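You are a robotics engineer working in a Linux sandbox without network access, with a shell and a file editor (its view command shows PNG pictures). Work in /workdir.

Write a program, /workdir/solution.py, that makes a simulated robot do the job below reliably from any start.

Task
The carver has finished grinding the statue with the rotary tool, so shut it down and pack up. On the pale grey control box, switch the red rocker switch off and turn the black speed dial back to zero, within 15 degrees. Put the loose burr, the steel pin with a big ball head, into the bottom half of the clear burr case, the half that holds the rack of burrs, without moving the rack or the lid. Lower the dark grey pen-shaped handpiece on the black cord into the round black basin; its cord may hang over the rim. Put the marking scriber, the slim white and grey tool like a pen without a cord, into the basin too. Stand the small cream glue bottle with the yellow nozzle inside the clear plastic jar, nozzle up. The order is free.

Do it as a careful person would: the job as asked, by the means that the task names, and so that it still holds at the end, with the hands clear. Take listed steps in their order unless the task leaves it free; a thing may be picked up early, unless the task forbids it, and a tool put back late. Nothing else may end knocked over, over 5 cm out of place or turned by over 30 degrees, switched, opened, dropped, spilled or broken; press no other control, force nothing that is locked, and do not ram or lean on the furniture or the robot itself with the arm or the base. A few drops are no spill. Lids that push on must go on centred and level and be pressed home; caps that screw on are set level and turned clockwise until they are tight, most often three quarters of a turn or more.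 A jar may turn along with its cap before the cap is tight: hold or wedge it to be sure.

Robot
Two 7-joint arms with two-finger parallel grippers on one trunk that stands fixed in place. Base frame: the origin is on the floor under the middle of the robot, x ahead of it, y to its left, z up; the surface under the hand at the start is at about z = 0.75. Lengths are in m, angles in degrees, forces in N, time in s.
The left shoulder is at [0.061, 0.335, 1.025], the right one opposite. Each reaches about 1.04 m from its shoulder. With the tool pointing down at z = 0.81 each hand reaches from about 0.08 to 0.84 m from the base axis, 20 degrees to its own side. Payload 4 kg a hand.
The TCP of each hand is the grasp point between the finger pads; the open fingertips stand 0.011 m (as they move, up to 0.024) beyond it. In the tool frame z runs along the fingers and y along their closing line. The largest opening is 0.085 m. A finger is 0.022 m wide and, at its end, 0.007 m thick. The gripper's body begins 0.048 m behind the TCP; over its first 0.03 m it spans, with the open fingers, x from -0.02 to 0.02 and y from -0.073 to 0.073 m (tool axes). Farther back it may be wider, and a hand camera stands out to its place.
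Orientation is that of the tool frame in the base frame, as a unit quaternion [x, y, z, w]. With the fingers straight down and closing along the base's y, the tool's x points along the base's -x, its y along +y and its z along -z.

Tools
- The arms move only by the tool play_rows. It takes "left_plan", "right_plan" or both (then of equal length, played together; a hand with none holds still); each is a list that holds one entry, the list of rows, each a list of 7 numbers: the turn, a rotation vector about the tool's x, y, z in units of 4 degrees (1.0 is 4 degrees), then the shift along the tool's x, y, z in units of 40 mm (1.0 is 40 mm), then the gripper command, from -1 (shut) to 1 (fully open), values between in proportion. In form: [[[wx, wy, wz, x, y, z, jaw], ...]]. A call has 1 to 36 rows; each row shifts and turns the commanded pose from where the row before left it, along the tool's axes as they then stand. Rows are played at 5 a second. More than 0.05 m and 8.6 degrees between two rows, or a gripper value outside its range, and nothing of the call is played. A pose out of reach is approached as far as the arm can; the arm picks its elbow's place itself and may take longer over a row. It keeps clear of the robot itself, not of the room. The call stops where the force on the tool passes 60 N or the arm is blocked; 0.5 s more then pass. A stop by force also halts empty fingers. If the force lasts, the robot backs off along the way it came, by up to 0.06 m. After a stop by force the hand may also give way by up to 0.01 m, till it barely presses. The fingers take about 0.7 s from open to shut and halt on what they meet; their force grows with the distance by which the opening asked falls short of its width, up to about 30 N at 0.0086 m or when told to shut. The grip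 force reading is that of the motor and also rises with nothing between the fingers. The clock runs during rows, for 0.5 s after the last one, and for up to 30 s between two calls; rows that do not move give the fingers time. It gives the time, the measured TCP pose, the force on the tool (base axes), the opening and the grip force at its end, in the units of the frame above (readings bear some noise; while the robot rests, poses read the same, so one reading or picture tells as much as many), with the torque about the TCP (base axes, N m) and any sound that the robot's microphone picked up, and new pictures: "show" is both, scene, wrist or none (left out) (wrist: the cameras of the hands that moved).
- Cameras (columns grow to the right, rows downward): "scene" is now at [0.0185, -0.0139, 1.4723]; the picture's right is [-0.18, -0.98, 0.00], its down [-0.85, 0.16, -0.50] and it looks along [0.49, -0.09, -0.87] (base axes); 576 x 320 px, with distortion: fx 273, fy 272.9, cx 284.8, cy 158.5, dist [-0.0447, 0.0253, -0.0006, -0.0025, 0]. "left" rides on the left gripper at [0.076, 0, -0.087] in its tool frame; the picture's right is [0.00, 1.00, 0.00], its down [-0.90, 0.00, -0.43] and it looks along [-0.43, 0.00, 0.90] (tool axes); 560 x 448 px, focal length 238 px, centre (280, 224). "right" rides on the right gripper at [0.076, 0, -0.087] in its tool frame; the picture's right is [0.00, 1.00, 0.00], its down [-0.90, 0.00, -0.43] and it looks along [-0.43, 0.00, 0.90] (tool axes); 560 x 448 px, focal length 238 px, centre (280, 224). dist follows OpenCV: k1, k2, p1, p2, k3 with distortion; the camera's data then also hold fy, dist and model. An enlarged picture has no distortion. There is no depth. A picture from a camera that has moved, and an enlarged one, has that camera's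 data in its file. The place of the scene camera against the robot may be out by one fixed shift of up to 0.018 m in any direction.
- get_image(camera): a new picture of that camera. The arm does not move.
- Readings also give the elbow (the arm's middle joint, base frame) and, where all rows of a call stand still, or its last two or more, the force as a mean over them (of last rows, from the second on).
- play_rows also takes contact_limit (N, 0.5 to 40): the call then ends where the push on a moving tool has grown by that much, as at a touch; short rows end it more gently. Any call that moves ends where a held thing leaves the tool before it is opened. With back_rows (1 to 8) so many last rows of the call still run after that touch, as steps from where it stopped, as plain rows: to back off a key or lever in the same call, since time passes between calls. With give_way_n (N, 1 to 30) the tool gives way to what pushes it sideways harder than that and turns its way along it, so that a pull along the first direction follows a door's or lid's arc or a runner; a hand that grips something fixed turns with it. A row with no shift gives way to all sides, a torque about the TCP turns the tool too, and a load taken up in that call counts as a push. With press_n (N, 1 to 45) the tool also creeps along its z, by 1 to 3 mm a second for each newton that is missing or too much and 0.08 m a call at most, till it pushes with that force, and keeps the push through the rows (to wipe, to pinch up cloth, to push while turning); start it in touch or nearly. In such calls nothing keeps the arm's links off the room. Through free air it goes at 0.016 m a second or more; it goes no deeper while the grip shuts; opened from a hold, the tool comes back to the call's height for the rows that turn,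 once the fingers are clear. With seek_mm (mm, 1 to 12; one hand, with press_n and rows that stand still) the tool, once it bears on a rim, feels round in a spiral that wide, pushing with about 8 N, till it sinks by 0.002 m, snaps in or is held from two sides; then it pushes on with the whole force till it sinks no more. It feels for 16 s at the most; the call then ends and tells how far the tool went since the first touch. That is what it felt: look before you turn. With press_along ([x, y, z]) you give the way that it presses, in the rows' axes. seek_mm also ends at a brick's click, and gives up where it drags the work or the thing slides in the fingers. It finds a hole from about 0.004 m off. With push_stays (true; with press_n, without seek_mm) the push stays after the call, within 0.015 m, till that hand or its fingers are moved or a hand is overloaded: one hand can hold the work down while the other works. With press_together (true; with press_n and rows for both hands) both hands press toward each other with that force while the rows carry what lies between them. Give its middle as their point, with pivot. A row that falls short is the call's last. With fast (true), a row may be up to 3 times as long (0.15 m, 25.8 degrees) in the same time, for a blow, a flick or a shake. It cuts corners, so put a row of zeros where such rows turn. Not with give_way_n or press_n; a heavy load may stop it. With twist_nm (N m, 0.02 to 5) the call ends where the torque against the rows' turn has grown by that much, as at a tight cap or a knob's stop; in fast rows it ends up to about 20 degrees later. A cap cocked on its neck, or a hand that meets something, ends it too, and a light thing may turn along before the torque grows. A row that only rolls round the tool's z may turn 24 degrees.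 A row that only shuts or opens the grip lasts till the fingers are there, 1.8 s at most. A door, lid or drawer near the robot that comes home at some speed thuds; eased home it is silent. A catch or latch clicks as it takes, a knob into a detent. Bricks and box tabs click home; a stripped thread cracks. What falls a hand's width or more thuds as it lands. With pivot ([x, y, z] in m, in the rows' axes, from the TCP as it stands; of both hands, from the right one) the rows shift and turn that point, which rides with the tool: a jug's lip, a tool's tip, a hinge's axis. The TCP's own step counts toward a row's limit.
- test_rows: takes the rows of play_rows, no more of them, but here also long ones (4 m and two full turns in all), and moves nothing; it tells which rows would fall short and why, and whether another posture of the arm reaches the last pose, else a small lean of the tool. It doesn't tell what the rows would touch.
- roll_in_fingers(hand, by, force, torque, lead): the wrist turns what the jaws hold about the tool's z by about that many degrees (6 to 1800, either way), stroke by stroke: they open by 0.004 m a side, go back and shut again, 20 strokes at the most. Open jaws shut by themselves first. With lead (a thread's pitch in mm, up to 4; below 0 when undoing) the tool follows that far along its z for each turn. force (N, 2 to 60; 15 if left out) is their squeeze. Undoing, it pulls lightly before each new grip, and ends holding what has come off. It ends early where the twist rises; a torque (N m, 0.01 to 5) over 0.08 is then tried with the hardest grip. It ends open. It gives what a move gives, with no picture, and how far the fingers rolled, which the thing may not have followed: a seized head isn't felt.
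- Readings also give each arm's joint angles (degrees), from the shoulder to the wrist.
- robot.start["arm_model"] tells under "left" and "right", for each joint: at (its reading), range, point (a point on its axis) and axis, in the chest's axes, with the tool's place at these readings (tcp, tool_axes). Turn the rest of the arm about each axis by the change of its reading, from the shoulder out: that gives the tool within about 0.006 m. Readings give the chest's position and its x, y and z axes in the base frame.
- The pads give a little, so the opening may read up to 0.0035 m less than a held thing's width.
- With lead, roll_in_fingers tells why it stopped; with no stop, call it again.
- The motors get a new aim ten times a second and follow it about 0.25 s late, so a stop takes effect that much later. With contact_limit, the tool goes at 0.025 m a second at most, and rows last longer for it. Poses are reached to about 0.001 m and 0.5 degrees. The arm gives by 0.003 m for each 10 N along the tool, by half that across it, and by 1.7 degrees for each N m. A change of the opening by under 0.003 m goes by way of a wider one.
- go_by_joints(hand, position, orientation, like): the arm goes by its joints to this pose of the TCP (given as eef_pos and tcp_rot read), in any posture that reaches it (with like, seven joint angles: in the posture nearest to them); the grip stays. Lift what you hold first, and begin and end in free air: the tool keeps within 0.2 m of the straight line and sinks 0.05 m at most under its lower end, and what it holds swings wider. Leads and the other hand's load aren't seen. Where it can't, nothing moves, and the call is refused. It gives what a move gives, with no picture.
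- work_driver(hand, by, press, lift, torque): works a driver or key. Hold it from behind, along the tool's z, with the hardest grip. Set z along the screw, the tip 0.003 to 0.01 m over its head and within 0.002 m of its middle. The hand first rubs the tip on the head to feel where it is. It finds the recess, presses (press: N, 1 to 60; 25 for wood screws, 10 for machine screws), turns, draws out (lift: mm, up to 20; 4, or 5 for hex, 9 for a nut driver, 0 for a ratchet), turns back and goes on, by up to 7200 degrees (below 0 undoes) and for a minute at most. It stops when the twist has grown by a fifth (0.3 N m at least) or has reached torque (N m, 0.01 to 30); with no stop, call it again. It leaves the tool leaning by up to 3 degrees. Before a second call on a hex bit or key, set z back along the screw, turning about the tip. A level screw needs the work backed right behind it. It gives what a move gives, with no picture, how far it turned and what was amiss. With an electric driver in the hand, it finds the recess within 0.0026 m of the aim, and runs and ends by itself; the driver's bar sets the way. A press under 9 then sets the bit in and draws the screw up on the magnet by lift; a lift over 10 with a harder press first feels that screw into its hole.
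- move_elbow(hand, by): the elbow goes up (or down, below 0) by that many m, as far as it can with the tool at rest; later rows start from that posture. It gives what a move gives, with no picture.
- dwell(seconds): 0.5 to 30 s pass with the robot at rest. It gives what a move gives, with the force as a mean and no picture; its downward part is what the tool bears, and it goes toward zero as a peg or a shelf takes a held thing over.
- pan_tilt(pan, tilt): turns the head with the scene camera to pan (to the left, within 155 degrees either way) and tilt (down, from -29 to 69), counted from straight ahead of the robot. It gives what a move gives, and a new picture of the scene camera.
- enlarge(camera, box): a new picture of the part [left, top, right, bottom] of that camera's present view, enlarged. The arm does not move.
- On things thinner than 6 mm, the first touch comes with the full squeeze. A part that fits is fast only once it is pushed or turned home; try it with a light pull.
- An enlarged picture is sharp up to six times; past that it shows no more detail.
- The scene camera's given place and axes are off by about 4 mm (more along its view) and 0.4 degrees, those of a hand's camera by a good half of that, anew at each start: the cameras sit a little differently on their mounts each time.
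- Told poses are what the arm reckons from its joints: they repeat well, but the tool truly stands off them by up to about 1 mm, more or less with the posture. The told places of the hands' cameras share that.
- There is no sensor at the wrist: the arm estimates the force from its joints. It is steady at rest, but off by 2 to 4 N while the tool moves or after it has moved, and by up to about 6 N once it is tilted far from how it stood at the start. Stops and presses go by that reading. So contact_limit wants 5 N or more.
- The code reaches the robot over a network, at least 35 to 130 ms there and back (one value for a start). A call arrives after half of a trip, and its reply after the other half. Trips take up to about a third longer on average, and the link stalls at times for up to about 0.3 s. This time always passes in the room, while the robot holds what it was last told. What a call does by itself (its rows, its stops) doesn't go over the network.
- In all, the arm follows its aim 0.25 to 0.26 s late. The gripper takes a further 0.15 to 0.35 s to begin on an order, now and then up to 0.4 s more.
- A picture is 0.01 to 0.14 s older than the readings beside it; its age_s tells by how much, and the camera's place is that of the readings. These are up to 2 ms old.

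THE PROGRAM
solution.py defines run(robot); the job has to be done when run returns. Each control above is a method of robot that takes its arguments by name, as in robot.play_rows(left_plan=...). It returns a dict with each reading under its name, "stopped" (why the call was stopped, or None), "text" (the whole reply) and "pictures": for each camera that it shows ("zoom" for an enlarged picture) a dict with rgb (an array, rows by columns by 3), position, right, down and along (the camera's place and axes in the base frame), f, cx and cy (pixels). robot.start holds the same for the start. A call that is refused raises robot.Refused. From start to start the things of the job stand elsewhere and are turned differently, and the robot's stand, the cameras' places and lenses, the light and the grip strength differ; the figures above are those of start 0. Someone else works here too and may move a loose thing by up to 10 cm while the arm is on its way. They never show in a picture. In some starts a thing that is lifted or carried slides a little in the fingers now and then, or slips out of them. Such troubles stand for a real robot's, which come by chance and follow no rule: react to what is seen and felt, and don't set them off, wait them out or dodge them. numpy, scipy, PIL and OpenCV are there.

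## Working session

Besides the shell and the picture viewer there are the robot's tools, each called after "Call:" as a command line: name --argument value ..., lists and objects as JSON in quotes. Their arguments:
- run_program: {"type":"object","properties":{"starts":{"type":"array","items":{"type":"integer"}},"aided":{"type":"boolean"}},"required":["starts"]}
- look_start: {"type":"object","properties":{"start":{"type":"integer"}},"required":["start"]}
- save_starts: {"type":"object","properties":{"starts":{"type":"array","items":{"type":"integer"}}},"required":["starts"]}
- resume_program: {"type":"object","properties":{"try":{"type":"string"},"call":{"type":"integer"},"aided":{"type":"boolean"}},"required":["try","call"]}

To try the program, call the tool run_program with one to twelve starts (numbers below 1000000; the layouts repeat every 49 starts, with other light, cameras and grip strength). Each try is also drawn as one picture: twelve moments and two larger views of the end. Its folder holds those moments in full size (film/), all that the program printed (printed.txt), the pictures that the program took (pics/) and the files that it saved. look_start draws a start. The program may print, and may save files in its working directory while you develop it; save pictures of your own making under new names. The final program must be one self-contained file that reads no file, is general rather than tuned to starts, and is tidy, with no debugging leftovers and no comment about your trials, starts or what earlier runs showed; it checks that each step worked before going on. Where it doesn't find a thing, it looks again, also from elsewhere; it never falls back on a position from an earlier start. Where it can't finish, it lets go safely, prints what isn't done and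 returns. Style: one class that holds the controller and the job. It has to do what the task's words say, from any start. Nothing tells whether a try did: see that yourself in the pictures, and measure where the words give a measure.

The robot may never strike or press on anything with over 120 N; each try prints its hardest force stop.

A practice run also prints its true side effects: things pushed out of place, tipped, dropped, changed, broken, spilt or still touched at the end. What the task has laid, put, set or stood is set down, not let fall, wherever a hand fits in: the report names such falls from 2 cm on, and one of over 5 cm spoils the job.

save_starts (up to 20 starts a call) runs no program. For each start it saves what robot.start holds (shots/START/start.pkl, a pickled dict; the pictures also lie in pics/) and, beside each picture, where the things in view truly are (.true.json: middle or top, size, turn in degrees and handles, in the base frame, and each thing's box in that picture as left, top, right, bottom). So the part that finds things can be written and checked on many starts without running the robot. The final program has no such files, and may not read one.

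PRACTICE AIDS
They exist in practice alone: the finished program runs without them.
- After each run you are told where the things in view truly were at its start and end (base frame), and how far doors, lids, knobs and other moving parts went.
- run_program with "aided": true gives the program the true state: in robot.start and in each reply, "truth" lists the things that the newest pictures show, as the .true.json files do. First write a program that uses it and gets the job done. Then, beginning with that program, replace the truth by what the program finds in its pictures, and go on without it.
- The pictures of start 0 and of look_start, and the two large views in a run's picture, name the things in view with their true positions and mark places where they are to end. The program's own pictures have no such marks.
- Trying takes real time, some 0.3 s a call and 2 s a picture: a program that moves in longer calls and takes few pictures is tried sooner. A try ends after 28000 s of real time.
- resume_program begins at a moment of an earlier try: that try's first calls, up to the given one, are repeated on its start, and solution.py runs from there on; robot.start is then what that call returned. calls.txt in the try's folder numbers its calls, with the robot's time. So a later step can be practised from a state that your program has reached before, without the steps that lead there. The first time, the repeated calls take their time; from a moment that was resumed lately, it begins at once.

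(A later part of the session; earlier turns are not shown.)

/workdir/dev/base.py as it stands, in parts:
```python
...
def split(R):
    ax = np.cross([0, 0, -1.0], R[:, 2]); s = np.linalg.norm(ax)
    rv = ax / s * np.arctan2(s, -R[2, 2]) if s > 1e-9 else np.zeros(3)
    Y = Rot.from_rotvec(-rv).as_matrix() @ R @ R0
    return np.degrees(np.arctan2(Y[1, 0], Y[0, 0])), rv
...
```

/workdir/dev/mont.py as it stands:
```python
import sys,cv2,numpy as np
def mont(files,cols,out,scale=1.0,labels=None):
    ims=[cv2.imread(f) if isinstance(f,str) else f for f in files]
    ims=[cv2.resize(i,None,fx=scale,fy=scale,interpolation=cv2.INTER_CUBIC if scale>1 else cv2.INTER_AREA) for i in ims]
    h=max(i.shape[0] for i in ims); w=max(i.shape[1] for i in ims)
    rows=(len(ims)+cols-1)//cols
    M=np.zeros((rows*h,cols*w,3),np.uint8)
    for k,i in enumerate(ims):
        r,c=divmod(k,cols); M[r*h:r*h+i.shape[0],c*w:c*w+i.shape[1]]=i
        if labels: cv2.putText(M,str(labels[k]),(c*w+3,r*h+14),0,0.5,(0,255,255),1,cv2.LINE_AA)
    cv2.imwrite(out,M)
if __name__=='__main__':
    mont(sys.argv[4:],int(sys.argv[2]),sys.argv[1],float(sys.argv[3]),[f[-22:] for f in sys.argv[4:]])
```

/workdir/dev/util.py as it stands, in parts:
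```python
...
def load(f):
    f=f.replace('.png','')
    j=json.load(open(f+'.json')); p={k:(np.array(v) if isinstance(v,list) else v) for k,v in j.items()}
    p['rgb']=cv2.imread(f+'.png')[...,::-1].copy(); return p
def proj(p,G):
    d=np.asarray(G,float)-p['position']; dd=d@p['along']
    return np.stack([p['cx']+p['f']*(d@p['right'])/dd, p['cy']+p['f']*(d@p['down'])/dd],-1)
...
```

View /workdir/view/a.png

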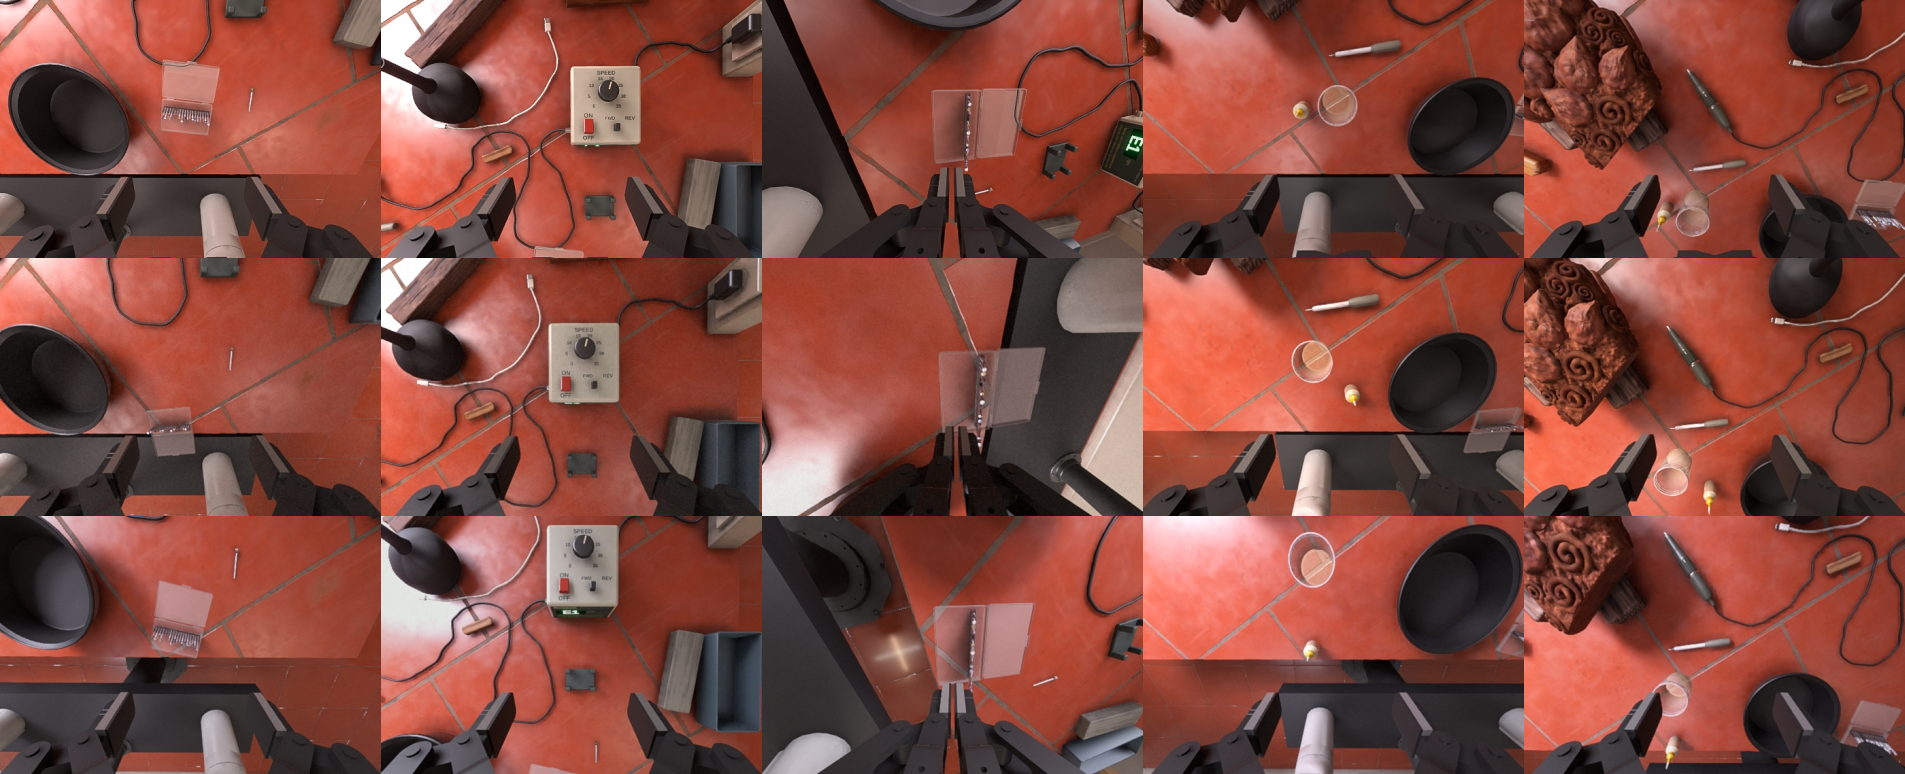

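View /workdir/view/b.png

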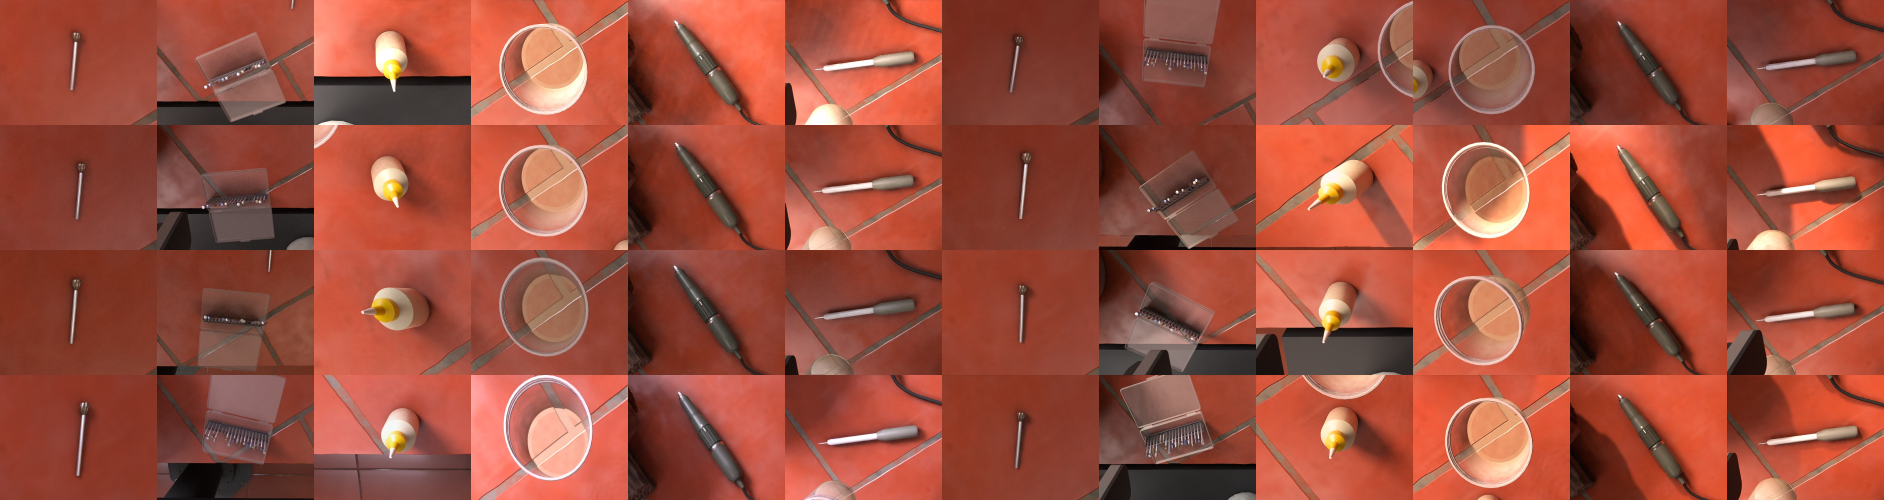

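```bash
cd /workdir; mkdir -p src; cat > src/00_head.py <<'E'
"""Shut down the carver's rotary tool and pack up the bench.

Things are found by matching small 3-D outlines against the hand cameras' pictures. Grasps and
set-downs are chosen from many candidates by the arm's reach and by the gripper's clearance.
Lengths are in m, angles in degrees. A pose is a pair (position, rotation matrix).
"""
import itertools

import cv2
import numpy as np
from scipy.spatial.transform import Rotation

BENCH = 0.75
UP = np.array([0.0, 0.0, 1.0])
TOOL_DOWN = np.diag([-1.0, 1.0, -1.0])
SHOULDER = {"left": np.array([0.061, 0.335, 1.025]), "right": np.array([0.061, -0.335, 1.025])}
UPPER_ARM, FOREARM, WRIST_TO_TCP = 0.421, 0.315, 0.310
NEAREST, FARTHEST = 0.258, 0.722  # usable distances from the shoulder to the wrist
CAMERA = np.array([0.076, 0.0, -0.087])
FULL_OPENING = 0.085


# ---------------------------------------------------------------- geometry

def unit(heading):
    return np.array([np.cos(np.radians(heading)), np.sin(np.radians(heading)), 0.0])


def normalised(v):
    return v / (np.linalg.norm(v, axis=-1, keepdims=True) + 1e-12)


def wrapped(angle):
    return (angle + 180.0) % 360.0 - 180.0


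def heading_of(v):
    return np.degrees(np.arctan2(v[..., 1], v[..., 0]))


def apart(a, b):
    """Distance over the bench, heights aside."""
    return np.linalg.norm(np.asarray(a)[..., :2] - np.asarray(b)[..., :2], axis=-1)


def turn(axes, *angles):
    """Rotation matrices for turns about the named axes, the last one applied first."""
    angles = np.stack(np.broadcast_arrays(*angles), -1).astype(float)
    return Rotation.from_euler(axes.upper(), angles, degrees=True).as_matrix()


def rotated(R, v):
    return np.einsum("...ij,...j->...i", R, v)


def compose(outer, inner):
    return outer[0] + rotated(outer[1], inner[0]), outer[1] @ inner[1]


def inverse(pose):
    back = np.swapaxes(pose[1], -1, -2)
    return -rotated(back, pose[0]), back


def grid(*values):
    """Every combination of the values, as one array for each argument."""
    return np.array(list(itertools.product(*values)), float).T


def leaning(yaw, lean=0.0, toward=0.0):
    """The tool pointing down and turned by yaw, its fingers leaning toward a heading."""
    return turn("zyz", toward, -np.asarray(lean), np.subtract(yaw, toward)) @ TOOL_DOWN


def yaw_and_lean(R):
    """The yaw of a tool and its lean as a rotation vector."""
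    axis = np.cross(-UP, R[:, 2])
    lean = normalised(axis) * np.arctan2(np.linalg.norm(axis), -R[2, 2])
    upright = Rotation.from_rotvec(-lean).as_matrix() @ R @ TOOL_DOWN
    return heading_of(upright[:, 0]), lean


E
cat > src/10_robot.py <<'E'
# ---------------------------------------------------------------- arm and gripper

def fingertips(opening):
    """How far the fingertips stand beyond the TCP."""
    return np.interp(opening, [0, 0.02, 0.04, 0.055, 0.07, 0.085],
                     [0.024, 0.0242, 0.0226, 0.0202, 0.0164, 0.011])


def gripper_sections(opening):
    """The gripper's cross-sections from the tips back: z, half width in y, least x, greatest x."""
    tip, half = fingertips(opening), opening / 2
    elbow = 0.064 + 0.13 * opening
    return np.array([[tip, half + 0.0065, -0.011, 0.011],
                     [tip - 0.006, half + 0.013, -0.011, 0.011],
                     [tip - 0.046, half + 0.029, -0.0135, 0.0135],
                     [tip - 0.088, elbow, -0.02, 0.02],
                     [-0.083, elbow, -0.02, 0.02],
                     [-0.085, 0.046, -0.055, 0.097],
                     [-0.120, 0.046, -0.055, 0.097],
                     [-0.170, 0.046, -0.046, 0.080],
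                     [-0.310, 0.046, -0.046, 0.046]])


def clearance(pose, opening, obstacles):
    """For each tool pose, the gripper's distance from the nearest of the obstacle points."""
    z, half, low, high = gripper_sections(opening)[::-1].T
    local = (obstacles[None] - pose[0][:, None]) @ pose[1]
    x, y, depth = local[..., 0], np.abs(local[..., 1]), local[..., 2]
    gaps = [0.9 * (y - np.interp(depth, z, half)), np.interp(depth, z, low) - x,
            x - np.interp(depth, z, high), depth - z[-1], z[0] - depth]
    return np.maximum.reduce(gaps).min(1)


def lowest_point(R, opening, sections=slice(None)):
    """Height of the gripper's lowest corner above its TCP."""
    corners = [(x, side * half, z) for z, half, low, high in gripper_sections(opening)[sections]
               for x in (low, high) for side in (-1, 1)]
    return (R[..., 2, :] @ np.array(corners).T).min(-1)


def strain(hand, pose):
    """Cost of tool poses for the arm, elbow up: small when easy, 10 or more out of reach."""
    position, R = pose
    along = R[..., 2]
    reach = position - WRIST_TO_TCP * along - SHOULDER[hand]
    span = np.linalg.norm(reach, axis=-1)
    out = normalised(reach)
    hinge = normalised(np.cross(UP, out))
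    foot = np.clip((span ** 2 + UPPER_ARM ** 2 - FOREARM ** 2) / (2 * span), 0, UPPER_ARM)
    rise = np.sqrt(UPPER_ARM ** 2 - foot ** 2)
    forearm = normalised(reach - foot[..., None] * out - rise[..., None] * np.cross(out, hinge))
    wrist_axis = normalised(np.cross(forearm, along))

    def angle(a, b):
        return np.degrees(np.arccos(np.clip((a * b).sum(-1), -1, 1)))

    def excess(value, scale):
        return np.maximum(value / scale, 0) ** 2

    bend, twist, roll = angle(forearm, along), angle(wrist_axis, hinge), angle(-wrist_axis, R[..., 1])
    return (10.0 * ((span < NEAREST) | (span > FARTHEST))
            + excess(NEAREST + 0.02 - span, 0.04) + excess(span - FARTHEST + 0.02, 0.04)
            + excess(bend - 100, 6) + excess(22 - bend, 8) + excess(twist - 65, 25)
            + excess(roll - 110, 20) + 0.2 * excess(roll, 120))


def within_reach(hand, position, R):
    """The position, raised or drawn in as far as the arm needs."""
    reach = position - WRIST_TO_TCP * R[:, 2] - SHOULDER[hand]
    level = np.hypot(*reach[:2])
    if np.linalg.norm(reach) < NEAREST:
        return position + (np.sqrt(NEAREST ** 2 - level ** 2) - reach[2]) * UP
    if np.linalg.norm(reach) > FARTHEST:
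        return position - (level - np.sqrt(FARTHEST ** 2 - reach[2] ** 2)) * unit(heading_of(reach))
    return position


E
cat > src/20_vision.py <<'E'
# ---------------------------------------------------------------- pictures

def project(view, points):
    """Columns and rows at which points appear."""
    local = (points - view["position"]) @ np.array([view["right"], view["down"], view["along"]]).T
    scale = view["f"] / np.maximum(local[..., 2], 1e-3)
    return view["cx"] + local[..., 0] * scale, view["cy"] + local[..., 1] * scale


def pixel_size(view, point):
    return float((point - view["position"]) @ view["along"]) / view["f"]


def make_view(picture, tool=None, opening=0.0):
    """A picture with its colour measures, which are NaN where the gripper hides the bench."""
    view = dict(picture)
    r, g, b = cv2.GaussianBlur(picture["rgb"].astype(np.float32), (0, 0), 0.7).transpose(2, 0, 1)
    measures = {"pale": (g - r) / (r + g + 8), "yellow": (g - b) / (g + b + 8),
                "light": np.log(g + b + 16), "dark": -np.log(r + 8)}
    measures["red"] = -measures["pale"]
    hidden = np.zeros(r.shape, np.uint8)
    if tool is not None:
        sections = gripper_sections(opening)[:4]
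        for side, part in itertools.product((-1, 1), (slice(0, 3), slice(2, 4))):
            corners = [(x, side * y, z) for z, half, low, high in sections[part] for x in (low, high)
                       for y in (half + 0.001, opening / 2 - 0.001 if z > -0.05 else -0.01)]
            outline = np.stack(project(view, tool[0] + np.array(corners) @ tool[1].T), -1)
            cv2.fillConvexPoly(hidden, cv2.convexHull(outline.astype(np.int32)), 1)
    for name, image in measures.items():
        view[name] = np.pad(np.where(hidden, np.nan, image), 1, constant_values=np.nan)
    return view


def sample(view, measure, points):
    image = view[measure]
    column, row = project(view, points)
    return image[np.clip(row + 1, 0, image.shape[0] - 1).astype(int),
                 np.clip(column + 1, 0, image.shape[1] - 1).astype(int)]


# ---------------------------------------------------------------- outlines
# A shape is a list of clues in the thing's own frame. An edge clue says that a measure is greater
# by `contrast` inside a silhouette than outside it; an area clue, that it exceeds a level.

def edge(measure, contrast, *runs):
    """Each run lists rows of: point, tangent, radius round the point, half extent about it."""
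    return {"measure": measure, "contrast": contrast, "rows": np.vstack(runs)}


def area(measure, low, high, points):
    return {"measure": measure, "levels": (low, high), "rows": np.array(points, float)}


def line(start, end, count, radius=0.0, extent=(0, 0, 0)):
    """A straight edge that has the thing on its left, seen from above."""
    start, end = np.array(start, float), np.array(end, float)
    radii = np.interp(np.linspace(0, 1, count), [0, 1], np.broadcast_to(radius, 2))
    return np.array([[*point, *normalised(end - start), r, *extent]
                     for point, r in zip(np.linspace(start, end, count), radii)])


def both_sides(run):
    return np.vstack([run, run * [1, 1, 1, -1, -1, -1, 1, 1, 1, 1]])


def tube(start, end, height, radius, count):
    """A round bar along x; the radius may be a pair, for its two ends."""
    return both_sides(line((start, 0, height), (end, 0, height), count, radius))


def ring(centre, radius, count, round_off=0.0, half_height=0.0):
    return np.array([[*(centre + (radius - round_off) * unit(a)), *unit(a + 90), round_off, 0, 0, half_height]
                     for a in np.linspace(0, 360, count, endpoint=False)])


def sides(corners, low, high, count):
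    """The upright walls along a counter-clockwise path of corners."""
    path = np.array([(x, y, (low + high) / 2) for x, y in corners])
    return np.vstack([line(a + 0.12 * (b - a), b - 0.12 * (b - a), count, 0, (0, 0, (high - low) / 2))
                      for a, b in zip(path, path[1:])])


def box(x0, x1, y0, y1, low, high, count):
    return sides([(x0, y0), (x1, y0), (x1, y1), (x0, y1), (x0, y0)], low, high, count)


def tube_end(x, height, half_width):
    """The flat end of a bar that lies along x, about the origin."""
    side = np.sign(x) * half_width
    return line((x, -side, height), (x, side, height), 3, 0, (0, 0, half_width))


def disc(centre, radius, count=8):
    return ring(np.array(centre, float), radius, count)[:, :3]


def agreement(view, clue, pose, gap):
    """How well a clue fits the picture at each pose, from 0 to 1; unseen parts count as doubtful."""
    position, R = pose[0][:, None].astype(np.float32), np.swapaxes(pose[1], 1, 2).astype(np.float32)
    rows = clue["rows"].astype(np.float32)
    points = position + rows[:, :3] @ R
    if "levels" in clue:
        low, high = clue["levels"]
        value = np.clip((sample(view, clue["measure"], points) - low) / (high - low), 0, 1)
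    else:
        outward = normalised(np.cross(points - view["position"].astype(np.float32), rows[:, 3:6] @ R))
        extent, radius = rows[:, 7:] @ R, rows[:, 6:7]
        points = points + extent * np.sign((outward * extent).sum(-1, keepdims=True))
        inset = np.where((radius > 0) & (radius < 0.002), radius, gap)
        step = (sample(view, clue["measure"], points + (radius - inset) * outward)
                - sample(view, clue["measure"], points + (radius + gap) * outward))
        value = np.tanh(np.maximum(step, 0) / clue["contrast"])
    return np.nan_to_num(value, nan=0.3).mean(1)


def fit_scores(view, clues, pose, gap, least=0.0):
    """The geometric mean of all clues; a pose scores 0 as soon as one clue falls below `least`."""
    scores = np.zeros(len(pose[0]))
    for first in range(0, len(scores), 20000):
        alive = np.arange(first, min(first + 20000, len(scores)))
        product = np.ones(len(alive))
        for clue in clues:
            value = agreement(view, clue, (pose[0][alive], pose[1][alive]), gap)
            alive, product = alive[value >= least], (product * (value + 1e-3))[value >= least]
        scores[alive] = product ** (1 / len(clues))
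    return scores


def candidates(view, shape, centre, radius, count):
    """The few best rough poses of a shape within a radius of a place, at the height of that place."""
    step = shape["step"]
    offsets = np.arange(-radius, radius + step / 2, step)
    places = centre + np.stack([*np.meshgrid(offsets, offsets), np.zeros((len(offsets),) * 2)], -1).reshape(-1, 3)
    measure, level, height = shape["seed"]
    places = places[(apart(places, centre) <= radius) & (sample(view, measure, places + height * UP) > level)]
    gap = max(0.8 * step, 1.3 * pixel_size(view, centre))
    found = []
    for heading in np.arange(0, 360, shape["turn"]):
        R = turn("z", heading)
        scores = fit_scores(view, shape["clues"], (places, np.broadcast_to(R, (len(places), 3, 3))), gap, 0.2)
        found += [(scores[i], places[i], R) for i in np.argsort(-scores)[:30] if scores[i] > 0.35]
    best = []
    for _, place, R in sorted(found, key=lambda entry: -entry[0]):
        if len(best) < count and all(apart(place, other[0]) > 0.012 for other in best):
            best.append((place, R))
    return best


def refine(view, shape, pose, slack=0.004):
    """The best pose near a rough one, and its score."""
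    position, R = pose
    finest = max(0.0006, 1.2 * pixel_size(view, position))
    spread = np.arange(-3, 4) / 3
    while True:
        dx, dy, swing = grid(spread, spread, spread if shape["turn"] < 360 else [0])
        positions = position + slack * np.stack([dx, dy, 0 * dx], -1)
        turned = turn("z", swing * np.degrees(slack / shape["size"])) @ R
        best = np.argmax(fit_scores(view, shape["clues"], (positions, turned), max(0.5 * slack, finest)))
        position, R = positions[best], turned[best]
        slack /= 2
        if slack < 0.0004:
            score = fit_scores(view, shape["clues"], (position[None], R[None]), max(0.0015, 1.3 * finest))[0]
            return (position, R), score


def camera_shift(view, tool, opening):
    """Where the hand camera truly sits against its told place (tool axes), from the fingertips."""
    tip, half, corner = fingertips(opening), opening / 2, 0.0035
    x, z = 0.011 - corner, tip - corner
    clue = edge("dark", 0.5,
                line((x, half + 0.005, z), (x, half + 0.001, z), 6, corner),
                line((x, -half - 0.001, z), (x, -half - 0.005, z), 6, corner),
                line((0.007, half, tip), (-0.007, half, tip), 8),
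                line((-0.007, -half, tip), (0.007, -half, tip), 8))
    axes = np.array([view["right"], view["down"], view["along"]])
    shift, spread = np.zeros(3), np.arange(-5, 6) / 5
    for slack in (0.005, 0.002, 0.0008):
        shifts = shift + slack * grid(spread, spread, spread).T @ axes
        pose = tool[0] - shifts, np.broadcast_to(tool[1], (len(shifts), 3, 3))
        scores = agreement(view, clue, pose, max(0.2 * slack, 0.0006))
        shift = shifts[np.argmax(scores)]
    return shift @ tool[1], scores.max()


E
cat > src/30_shapes.py <<'E'
# ---------------------------------------------------------------- the things
# Each thing's frame stands on the surface under its middle, with x along its length. A shape also
# has its size (radius), the search steps, a test for where its middle may be, and a pass mark.

def shape(size, step, turn_step, seed, mark, *clues):
    return {"size": size, "step": step, "turn": turn_step, "seed": seed, "mark": mark, "clues": clues}


ROCKER = np.array([-0.0605, 0.034, 0.089])  # the rocker's pivot, from the dial's axis
DIAL_GRIP, DIAL_TOP, DIAL_ZERO = 0.104, 0.116, 135.0
HANDPIECE_OUTLINE = np.vstack([tube(-0.066, -0.018, 0.0135, 0.0135, 6), tube(-0.006, 0.014, 0.0135, 0.0135, 3),
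                               tube(0.026, 0.068, 0.0135, (0.012, 0.008), 6)])

SHAPES = {
    "control box": shape(
        0.09, 0.004, 4, ("pale", -0.2, 0.11), 0.7,
        edge("dark", 0.4, ring(0.106 * UP, 0.0187, 16, 0.003, 0.006)),
        edge("red", 0.25, box(-0.0735, -0.0475, 0.025, 0.043, 0.088, 0.094, 4)),
        edge("pale", 0.15, box(-0.089, 0.051, -0.065, 0.065, 0.084, 0.084, 8))),
    "burr": shape(
        0.03, 0.002, 6, ("pale", -0.3, 0.0025), 0.62,
        edge("light", 0.3, both_sides(line((-0.023, 0, 0.0016), (0.016, 0, 0.0032), 8, 0.0015))),
        edge("pale", 0.1, both_sides(line((-0.023, 0, 0.0016), (0.016, 0, 0.0032), 8, 0.0015))),
        edge("pale", 0.1, ring(np.array([0.0225, 0, 0.0035]), 0.0035, 12, 0.0034)[np.r_[0:5, 8:12]]),
        edge("light", 0.3, tube_end(-0.026, 0.0015, 0.0005)),
        area("red", 0.1, 0.22, [(x, 0, 0) for x in (-0.036, -0.031, 0.031, 0.036)])),
    "case": shape(
        0.09, 0.004, 4, ("pale", -0.34, 0.004), 0.55,
        edge("light", 0.2, sides([(0.058, -0.0365), (0.058, 0.0365), (-0.058, 0.0365), (-0.058, -0.0365)], 0, 0.012, 10)),
        edge("light", 0.2, sides([(-0.058, -0.039), (-0.058, -0.112), (0.058, -0.112), (0.058, -0.039)], 0, 0.009, 10)),
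        edge("dark", 0.25, both_sides(line((-0.05, -0.014, 0.014), (0.05, -0.014, 0.014), 12, 0.003, (0, 0.003, 0.009))))),
    "handpiece": shape(
        0.09, 0.004, 4, ("pale", -0.2, 0.0135), 0.65,
        edge("pale", 0.15, HANDPIECE_OUTLINE),
        edge("dark", 0.3, HANDPIECE_OUTLINE),
        edge("pale", 0.15, line((-0.076, 0.012, 0.0135), (-0.076, 0.007, 0.0135), 3),
             line((-0.076, -0.007, 0.0135), (-0.076, -0.012, 0.0135), 3), tube_end(0.08, 0.0135, 0.001))),
    "scriber": shape(
        0.085, 0.003, 3, ("pale", -0.2, 0.008), 0.65,
        edge("light", 0.5, both_sides(line((-0.012, 0, 0.008), (0.056, 0, 0.0055), 8, 0.005))),
        edge("pale", 0.15, tube(-0.072, -0.03, 0.0095, 0.0095, 6)),
        edge("pale", 0.15, tube_end(-0.079, 0.0095, 0.005)),
        edge("light", 0.3, line((-0.015, 0.003, 0.012), (-0.015, -0.003, 0.012), 3), tube_end(0.062, 0.0055, 0.003))),
    "bottle": shape(
        0.05, 0.002, 360, ("yellow", 0.25, 0.06), 0.6,
        area("pale", -0.26, -0.18, disc((0, 0, 0.06), 0.005)),
        edge("yellow", 0.2, ring(0.0565 * UP, 0.009, 24, 0, 0.0055)),
        edge("light", 0.3, ring(0.018 * UP, 0.0175, 24, 0, 0.017))),
    "fallen bottle": shape(
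        0.06, 0.003, 6, ("yellow", 0.2, 0.0175), 0.6,
        edge("yellow", 0.2, tube(-0.003, 0.004, 0.0175, 0.009, 4), tube(0.014, 0.02, 0.0175, 0.0033, 3)),
        edge("light", 0.3, tube(-0.052, -0.024, 0.0175, 0.0175, 6)),
        edge("light", 0.3, tube_end(-0.0565, 0.0175, 0.01))),
    "jar": shape(
        0.06, 0.002, 360, ("pale", -0.4, 0.094), 0.55,
        edge("light", 0.25, both_sides(ring(0.0935 * UP, 0.0372, 36, 0.0012))),
        edge("pale", 0.05, ring(0.002 * UP, 0.033, 36))),
    "basin": shape(
        0.12, 0.005, 360, ("pale", -0.3, 0.072), 0.6,
        area("pale", -0.22, -0.14, disc((0, 0, 0.072), 0.09, 12)),
        edge("dark", 0.4, ring(0.07 * UP, 0.115, 48, 0, 0.002)),
        edge("pale", 0.12, ring(0.07 * UP, 0.115, 48, 0, 0.002))),
}


E
cat > dev/evalv.py <<'E'
import sys,time; sys.path.insert(0,'/workdir/dev')
import util; from util import mont,glob,pickle
exec(''.join(open(f).read() for f in sorted(glob.glob('/workdir/src/[0-3]*.py'))))
D={int(d.split('start')[1]):pickle.load(open(d+'/data.pkl','rb')) for d in sorted(glob.glob('/workdir/runs/009_*'))}
NAME={'control box':'speed dial','burr':'round burr','case':'burr case_top','handpiece':'rotary handpiece','scriber':'marking scriber','bottle':'glue bottle','jar':'plastic jar','basin':'black rubber basin_top'}
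def true(T,n):
    t=T[NAME[n]]; c=np.array(t.get('centre',t.get('top'))); c[2]=BENCH
    return c,{'control box':0,'burr':0,'handpiece':36,'scriber':98}.get(n,t.get('yaw',0) if n=='case' else 0)
def draw(view,shp,pose,scale=1):
    im=cv2.resize(view['rgb'][...,::-1],None,fx=scale,fy=scale,interpolation=cv2.INTER_CUBIC).copy()
    for k,c in enumerate(shp['clues']):
        rows=c['rows']; pts=pose[0]+rows[:,:3]@pose[1].T
        if 'levels' not in c:
            o=normalised(np.cross(pts-view['position'],rows[:,3:6]@pose[1].T)); e=rows[:,7:]@pose[1].T
            pts=pts+e*np.sign((o*e).sum(-1,keepdims=True))+rows[:,6:7]*o
        for u,v in zip(*project(view,pts)):
            if abs(u)<3000 and abs(v)<3000: cv2.circle(im,(int(u*scale),int(v*scale)),1,[(0,255,0),(255,255,0),(255,0,255),(0,255,255),(255,0,0)][k%5],-1)
    return im
def clue_scores(view,shp,pose):
    g=max(0.0015,1.3*max(0.0006,1.2*pixel_size(view,pose[0])))
    return np.round([agreement(view,c,(pose[0][None],pose[1][None]),g)[0] for c in shp['clues']],2)
E
cat > dev/t1.py <<'E'
exec(open('/workdir/dev/evalv.py').read())
for s in sorted(D):
  for h in ('right','left'):
    r=[]
    for e in D[s]:
        if e['hand']==h and e['width']>0.03:
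            sh,sc=camera_shift(make_view(e['pic']),(e['P'],e['R']),e['width']); r.append(f"{e['tag']} {np.round(sh*1000,1)} {sc:.2f}")
    print(s,h[0],' | '.join(r))
E
python3 dev/t1.py
```

```text
1 r A [-1.4  4.2 -1.2] 0.64 | B [-1.4  2.2  3.1] 0.71
1 l C [-5.8 -1.2  5.7] 0.61 | D [1.5 0.4 2. ] 0.66 | hscr [ 1.8 -0.6  2.7] 0.77 | hglue [ 2.  -0.8  7. ] 0.37
2 r A [-0.5  2.4 -2.2] 0.71 | B [ 2.2  2.2 -1.5] 0.81
2 l C [-4.2 -3.   4.1] 0.63 | D [ 2.9  0.2 -4.7] 0.80 | hscr [ 1.  -0.6 -3. ] 0.78 | hglue [ 2.5  0.8 -4.3] 0.72
4 r A [ 1.8 -2.8 -1.7] 0.67 | B [ 3.2 -3.2 -0.8] 0.76
4 l C [ 1.2  3.6 -4.9] 0.65 | D [-0.7  0.2  2. ] 0.76 | hscr [-2.3  0.   2.5] 0.80 | hglue [-1.2  0.4  1.7] 0.66
7 r A [-5.2  4.  -3.2] 0.46 | B [-0.4 -1.4  1.7] 0.91
7 l C [ 2.9 -0.8  0.8] 0.45 | D [-0.8 -3.2  6.4] 0.61 | hscr [ 2.9  0.8 -0.1] 0.67 | hglue [ 0.9  0.  -0.9] 0.60
18 r A [-0.1  2.4  0.7] 0.47 | B [-1.1  1.8  0.5] 0.85
18 l C [-1.9 -0.7  2.9] 0.51 | D [-1.3 -0.2  1.3] 0.56 | hscr [-2.2 -1.2  3.5] 0.84 | hglue [-2.9 -0.8  3.3] 0.79
27 r A [ 2.9  3.5 -4.4] 0.59 | B [-1.   0.1  5.9] 0.89
27 l C [ 2.2  3.6 -4. ] 0.64 | D [1.4 1.2 0.7] 0.69 | hscr [0.1 1.  0.6] 0.73 | hglue [6.4 0.8 2.8] 0.42
40 r A [-3.7  0.7 -3.8] 0.44 | B [ 1.2 -1.4  0.7] 0.83
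40 l C [ 1.2 -3.8  0.8] 0.44 | D [ 1.3 -3.7  0.2] 0.46 | hscr [-0.3 -2.6 -0.4] 0.73 | hglue [2.7 7.5 6.8] 0.48
45 r A [ 0.6 -1.2 -2.6] 0.50 | B [ 3.5 -0.  -4.2] 0.75
45 l C [-5.  -3.4  4.4] 0.63 | D [ 1.7 -2.2  0.5] 0.77 | hscr [ 0.2 -2.   0.5] 0.74 | hglue [ 0.7 -2.  -0.4] 0.62
```

```bash
cd /workdir; ls; ls src dev runs; wc -l src/*; cat src/00_head.py src/10_robot.py
```

```text
dev
pics
runs
shots
solution.py
src
start0
view
dev:
base.py
evalv.py
mont.py
summ.py
t1.py
util.py

runs:
004_start0
005_start0
006_start0
007_start0
008_start0
009_start1
009_start18
009_start2
009_start27
009_start4
009_start40
009_start45
009_start7

src:
00_head.py
10_robot.py
20_vision.py
30_shapes.py
   82 src/00_head.py
   77 src/10_robot.py
  184 src/20_vision.py
   65 src/30_shapes.py
  408 total
"""Shut down the carver's rotary tool and pack up the bench.

Things are found by matching small 3-D outlines against the hand cameras' pictures. Grasps and
set-downs are chosen from many candidates by the arm's reach and by the gripper's clearance.
Lengths are in m, angles in degrees. A pose is a pair (position, rotation matrix).
"""
import itertools

import cv2
import numpy as np
from scipy.spatial.transform import Rotation

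BENCH = 0.75
UP = np.array([0.0, 0.0, 1.0])
TOOL_DOWN = np.diag([-1.0, 1.0, -1.0])
SHOULDER = {"left": np.array([0.061, 0.335, 1.025]), "right": np.array([0.061, -0.335, 1.025])}
UPPER_ARM, FOREARM, WRIST_TO_TCP = 0.421, 0.315, 0.310
NEAREST, FARTHEST = 0.258, 0.722  # usable distances from the shoulder to the wrist
CAMERA = np.array([0.076, 0.0, -0.087])
FULL_OPENING = 0.085


# ---------------------------------------------------------------- geometry

def unit(heading):
    return np.array([np.cos(np.radians(heading)), np.sin(np.radians(heading)), 0.0])


def normalised(v):
    return v / (np.linalg.norm(v, axis=-1, keepdims=True) + 1e-12)


def wrapped(angle):
    return (angle + 180.0) % 360.0 - 180.0


def heading_of(v):
    return np.degrees(np.arctan2(v[..., 1], v[..., 0]))


def apart(a, b):
    """Distance over the bench, heights aside."""
    return np.linalg.norm(np.asarray(a)[..., :2] - np.asarray(b)[..., :2], axis=-1)


def turn(axes, *angles):
    """Rotation matrices for turns about the named axes, the last one applied first."""
    angles = np.stack(np.broadcast_arrays(*angles), -1).astype(float)
    return Rotation.from_euler(axes.upper(), angles, degrees=True).as_matrix()


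def rotated(R, v):
    return np.einsum("...ij,...j->...i", R, v)


def compose(outer, inner):
    return outer[0] + rotated(outer[1], inner[0]), outer[1] @ inner[1]


def inverse(pose):
    back = np.swapaxes(pose[1], -1, -2)
    return -rotated(back, pose[0]), back


def grid(*values):
    """Every combination of the values, as one array for each argument."""
    return np.array(list(itertools.product(*values)), float).T


def leaning(yaw, lean=0.0, toward=0.0):
    """The tool pointing down and turned by yaw, its fingers leaning toward a heading."""
    return turn("zyz", toward, -np.asarray(lean), np.subtract(yaw, toward)) @ TOOL_DOWN


def yaw_and_lean(R):
    """The yaw of a tool and its lean as a rotation vector."""
    axis = np.cross(-UP, R[:, 2])
    lean = normalised(axis) * np.arctan2(np.linalg.norm(axis), -R[2, 2])
    upright = Rotation.from_rotvec(-lean).as_matrix() @ R @ TOOL_DOWN
    return heading_of(upright[:, 0]), lean


# ---------------------------------------------------------------- arm and gripper

def fingertips(opening):
    """How far the fingertips stand beyond the TCP."""
    return np.interp(opening, [0, 0.02, 0.04, 0.055, 0.07, 0.085],
                     [0.024, 0.0242, 0.0226, 0.0202, 0.0164, 0.011])


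def gripper_sections(opening):
    """The gripper's cross-sections from the tips back: z, half width in y, least x, greatest x."""
    tip, half = fingertips(opening), opening / 2
    elbow = 0.064 + 0.13 * opening
    return np.array([[tip, half + 0.0065, -0.011, 0.011],
                     [tip - 0.006, half + 0.013, -0.011, 0.011],
                     [tip - 0.046, half + 0.029, -0.0135, 0.0135],
                     [tip - 0.088, elbow, -0.02, 0.02],
                     [-0.083, elbow, -0.02, 0.02],
                     [-0.085, 0.046, -0.055, 0.097],
                     [-0.120, 0.046, -0.055, 0.097],
                     [-0.170, 0.046, -0.046, 0.080],
                     [-0.310, 0.046, -0.046, 0.046]])


def clearance(pose, opening, obstacles):
    """For each tool pose, the gripper's distance from the nearest of the obstacle points."""
    z, half, low, high = gripper_sections(opening)[::-1].T
    local = (obstacles[None] - pose[0][:, None]) @ pose[1]
    x, y, depth = local[..., 0], np.abs(local[..., 1]), local[..., 2]
    gaps = [0.9 * (y - np.interp(depth, z, half)), np.interp(depth, z, low) - x,
            x - np.interp(depth, z, high), depth - z[-1], z[0] - depth]
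    return np.maximum.reduce(gaps).min(1)


def lowest_point(R, opening, sections=slice(None)):
    """Height of the gripper's lowest corner above its TCP."""
    corners = [(x, side * half, z) for z, half, low, high in gripper_sections(opening)[sections]
               for x in (low, high) for side in (-1, 1)]
    return (R[..., 2, :] @ np.array(corners).T).min(-1)


def strain(hand, pose):
    """Cost of tool poses for the arm, elbow up: small when easy, 10 or more out of reach."""
    position, R = pose
    along = R[..., 2]
    reach = position - WRIST_TO_TCP * along - SHOULDER[hand]
    span = np.linalg.norm(reach, axis=-1)
    out = normalised(reach)
    hinge = normalised(np.cross(UP, out))
    foot = np.clip((span ** 2 + UPPER_ARM ** 2 - FOREARM ** 2) / (2 * span), 0, UPPER_ARM)
    rise = np.sqrt(UPPER_ARM ** 2 - foot ** 2)
    forearm = normalised(reach - foot[..., None] * out - rise[..., None] * np.cross(out, hinge))
    wrist_axis = normalised(np.cross(forearm, along))

    def angle(a, b):
        return np.degrees(np.arccos(np.clip((a * b).sum(-1), -1, 1)))

    def excess(value, scale):
        return np.maximum(value / scale, 0) ** 2

    bend, twist, roll = angle(forearm, along), angle(wrist_axis, hinge), angle(-wrist_axis, R[..., 1])
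    return (10.0 * ((span < NEAREST) | (span > FARTHEST))
            + excess(NEAREST + 0.02 - span, 0.04) + excess(span - FARTHEST + 0.02, 0.04)
            + excess(bend - 100, 6) + excess(22 - bend, 8) + excess(twist - 65, 25)
            + excess(roll - 110, 20) + 0.2 * excess(roll, 120))


def within_reach(hand, position, R):
    """The position, raised or drawn in as far as the arm needs."""
    reach = position - WRIST_TO_TCP * R[:, 2] - SHOULDER[hand]
    level = np.hypot(*reach[:2])
    if np.linalg.norm(reach) < NEAREST:
        return position + (np.sqrt(NEAREST ** 2 - level ** 2) - reach[2]) * UP
    if np.linalg.norm(reach) > FARTHEST:
        return position - (level - np.sqrt(FARTHEST ** 2 - reach[2] ** 2)) * unit(heading_of(reach))
    return position
```

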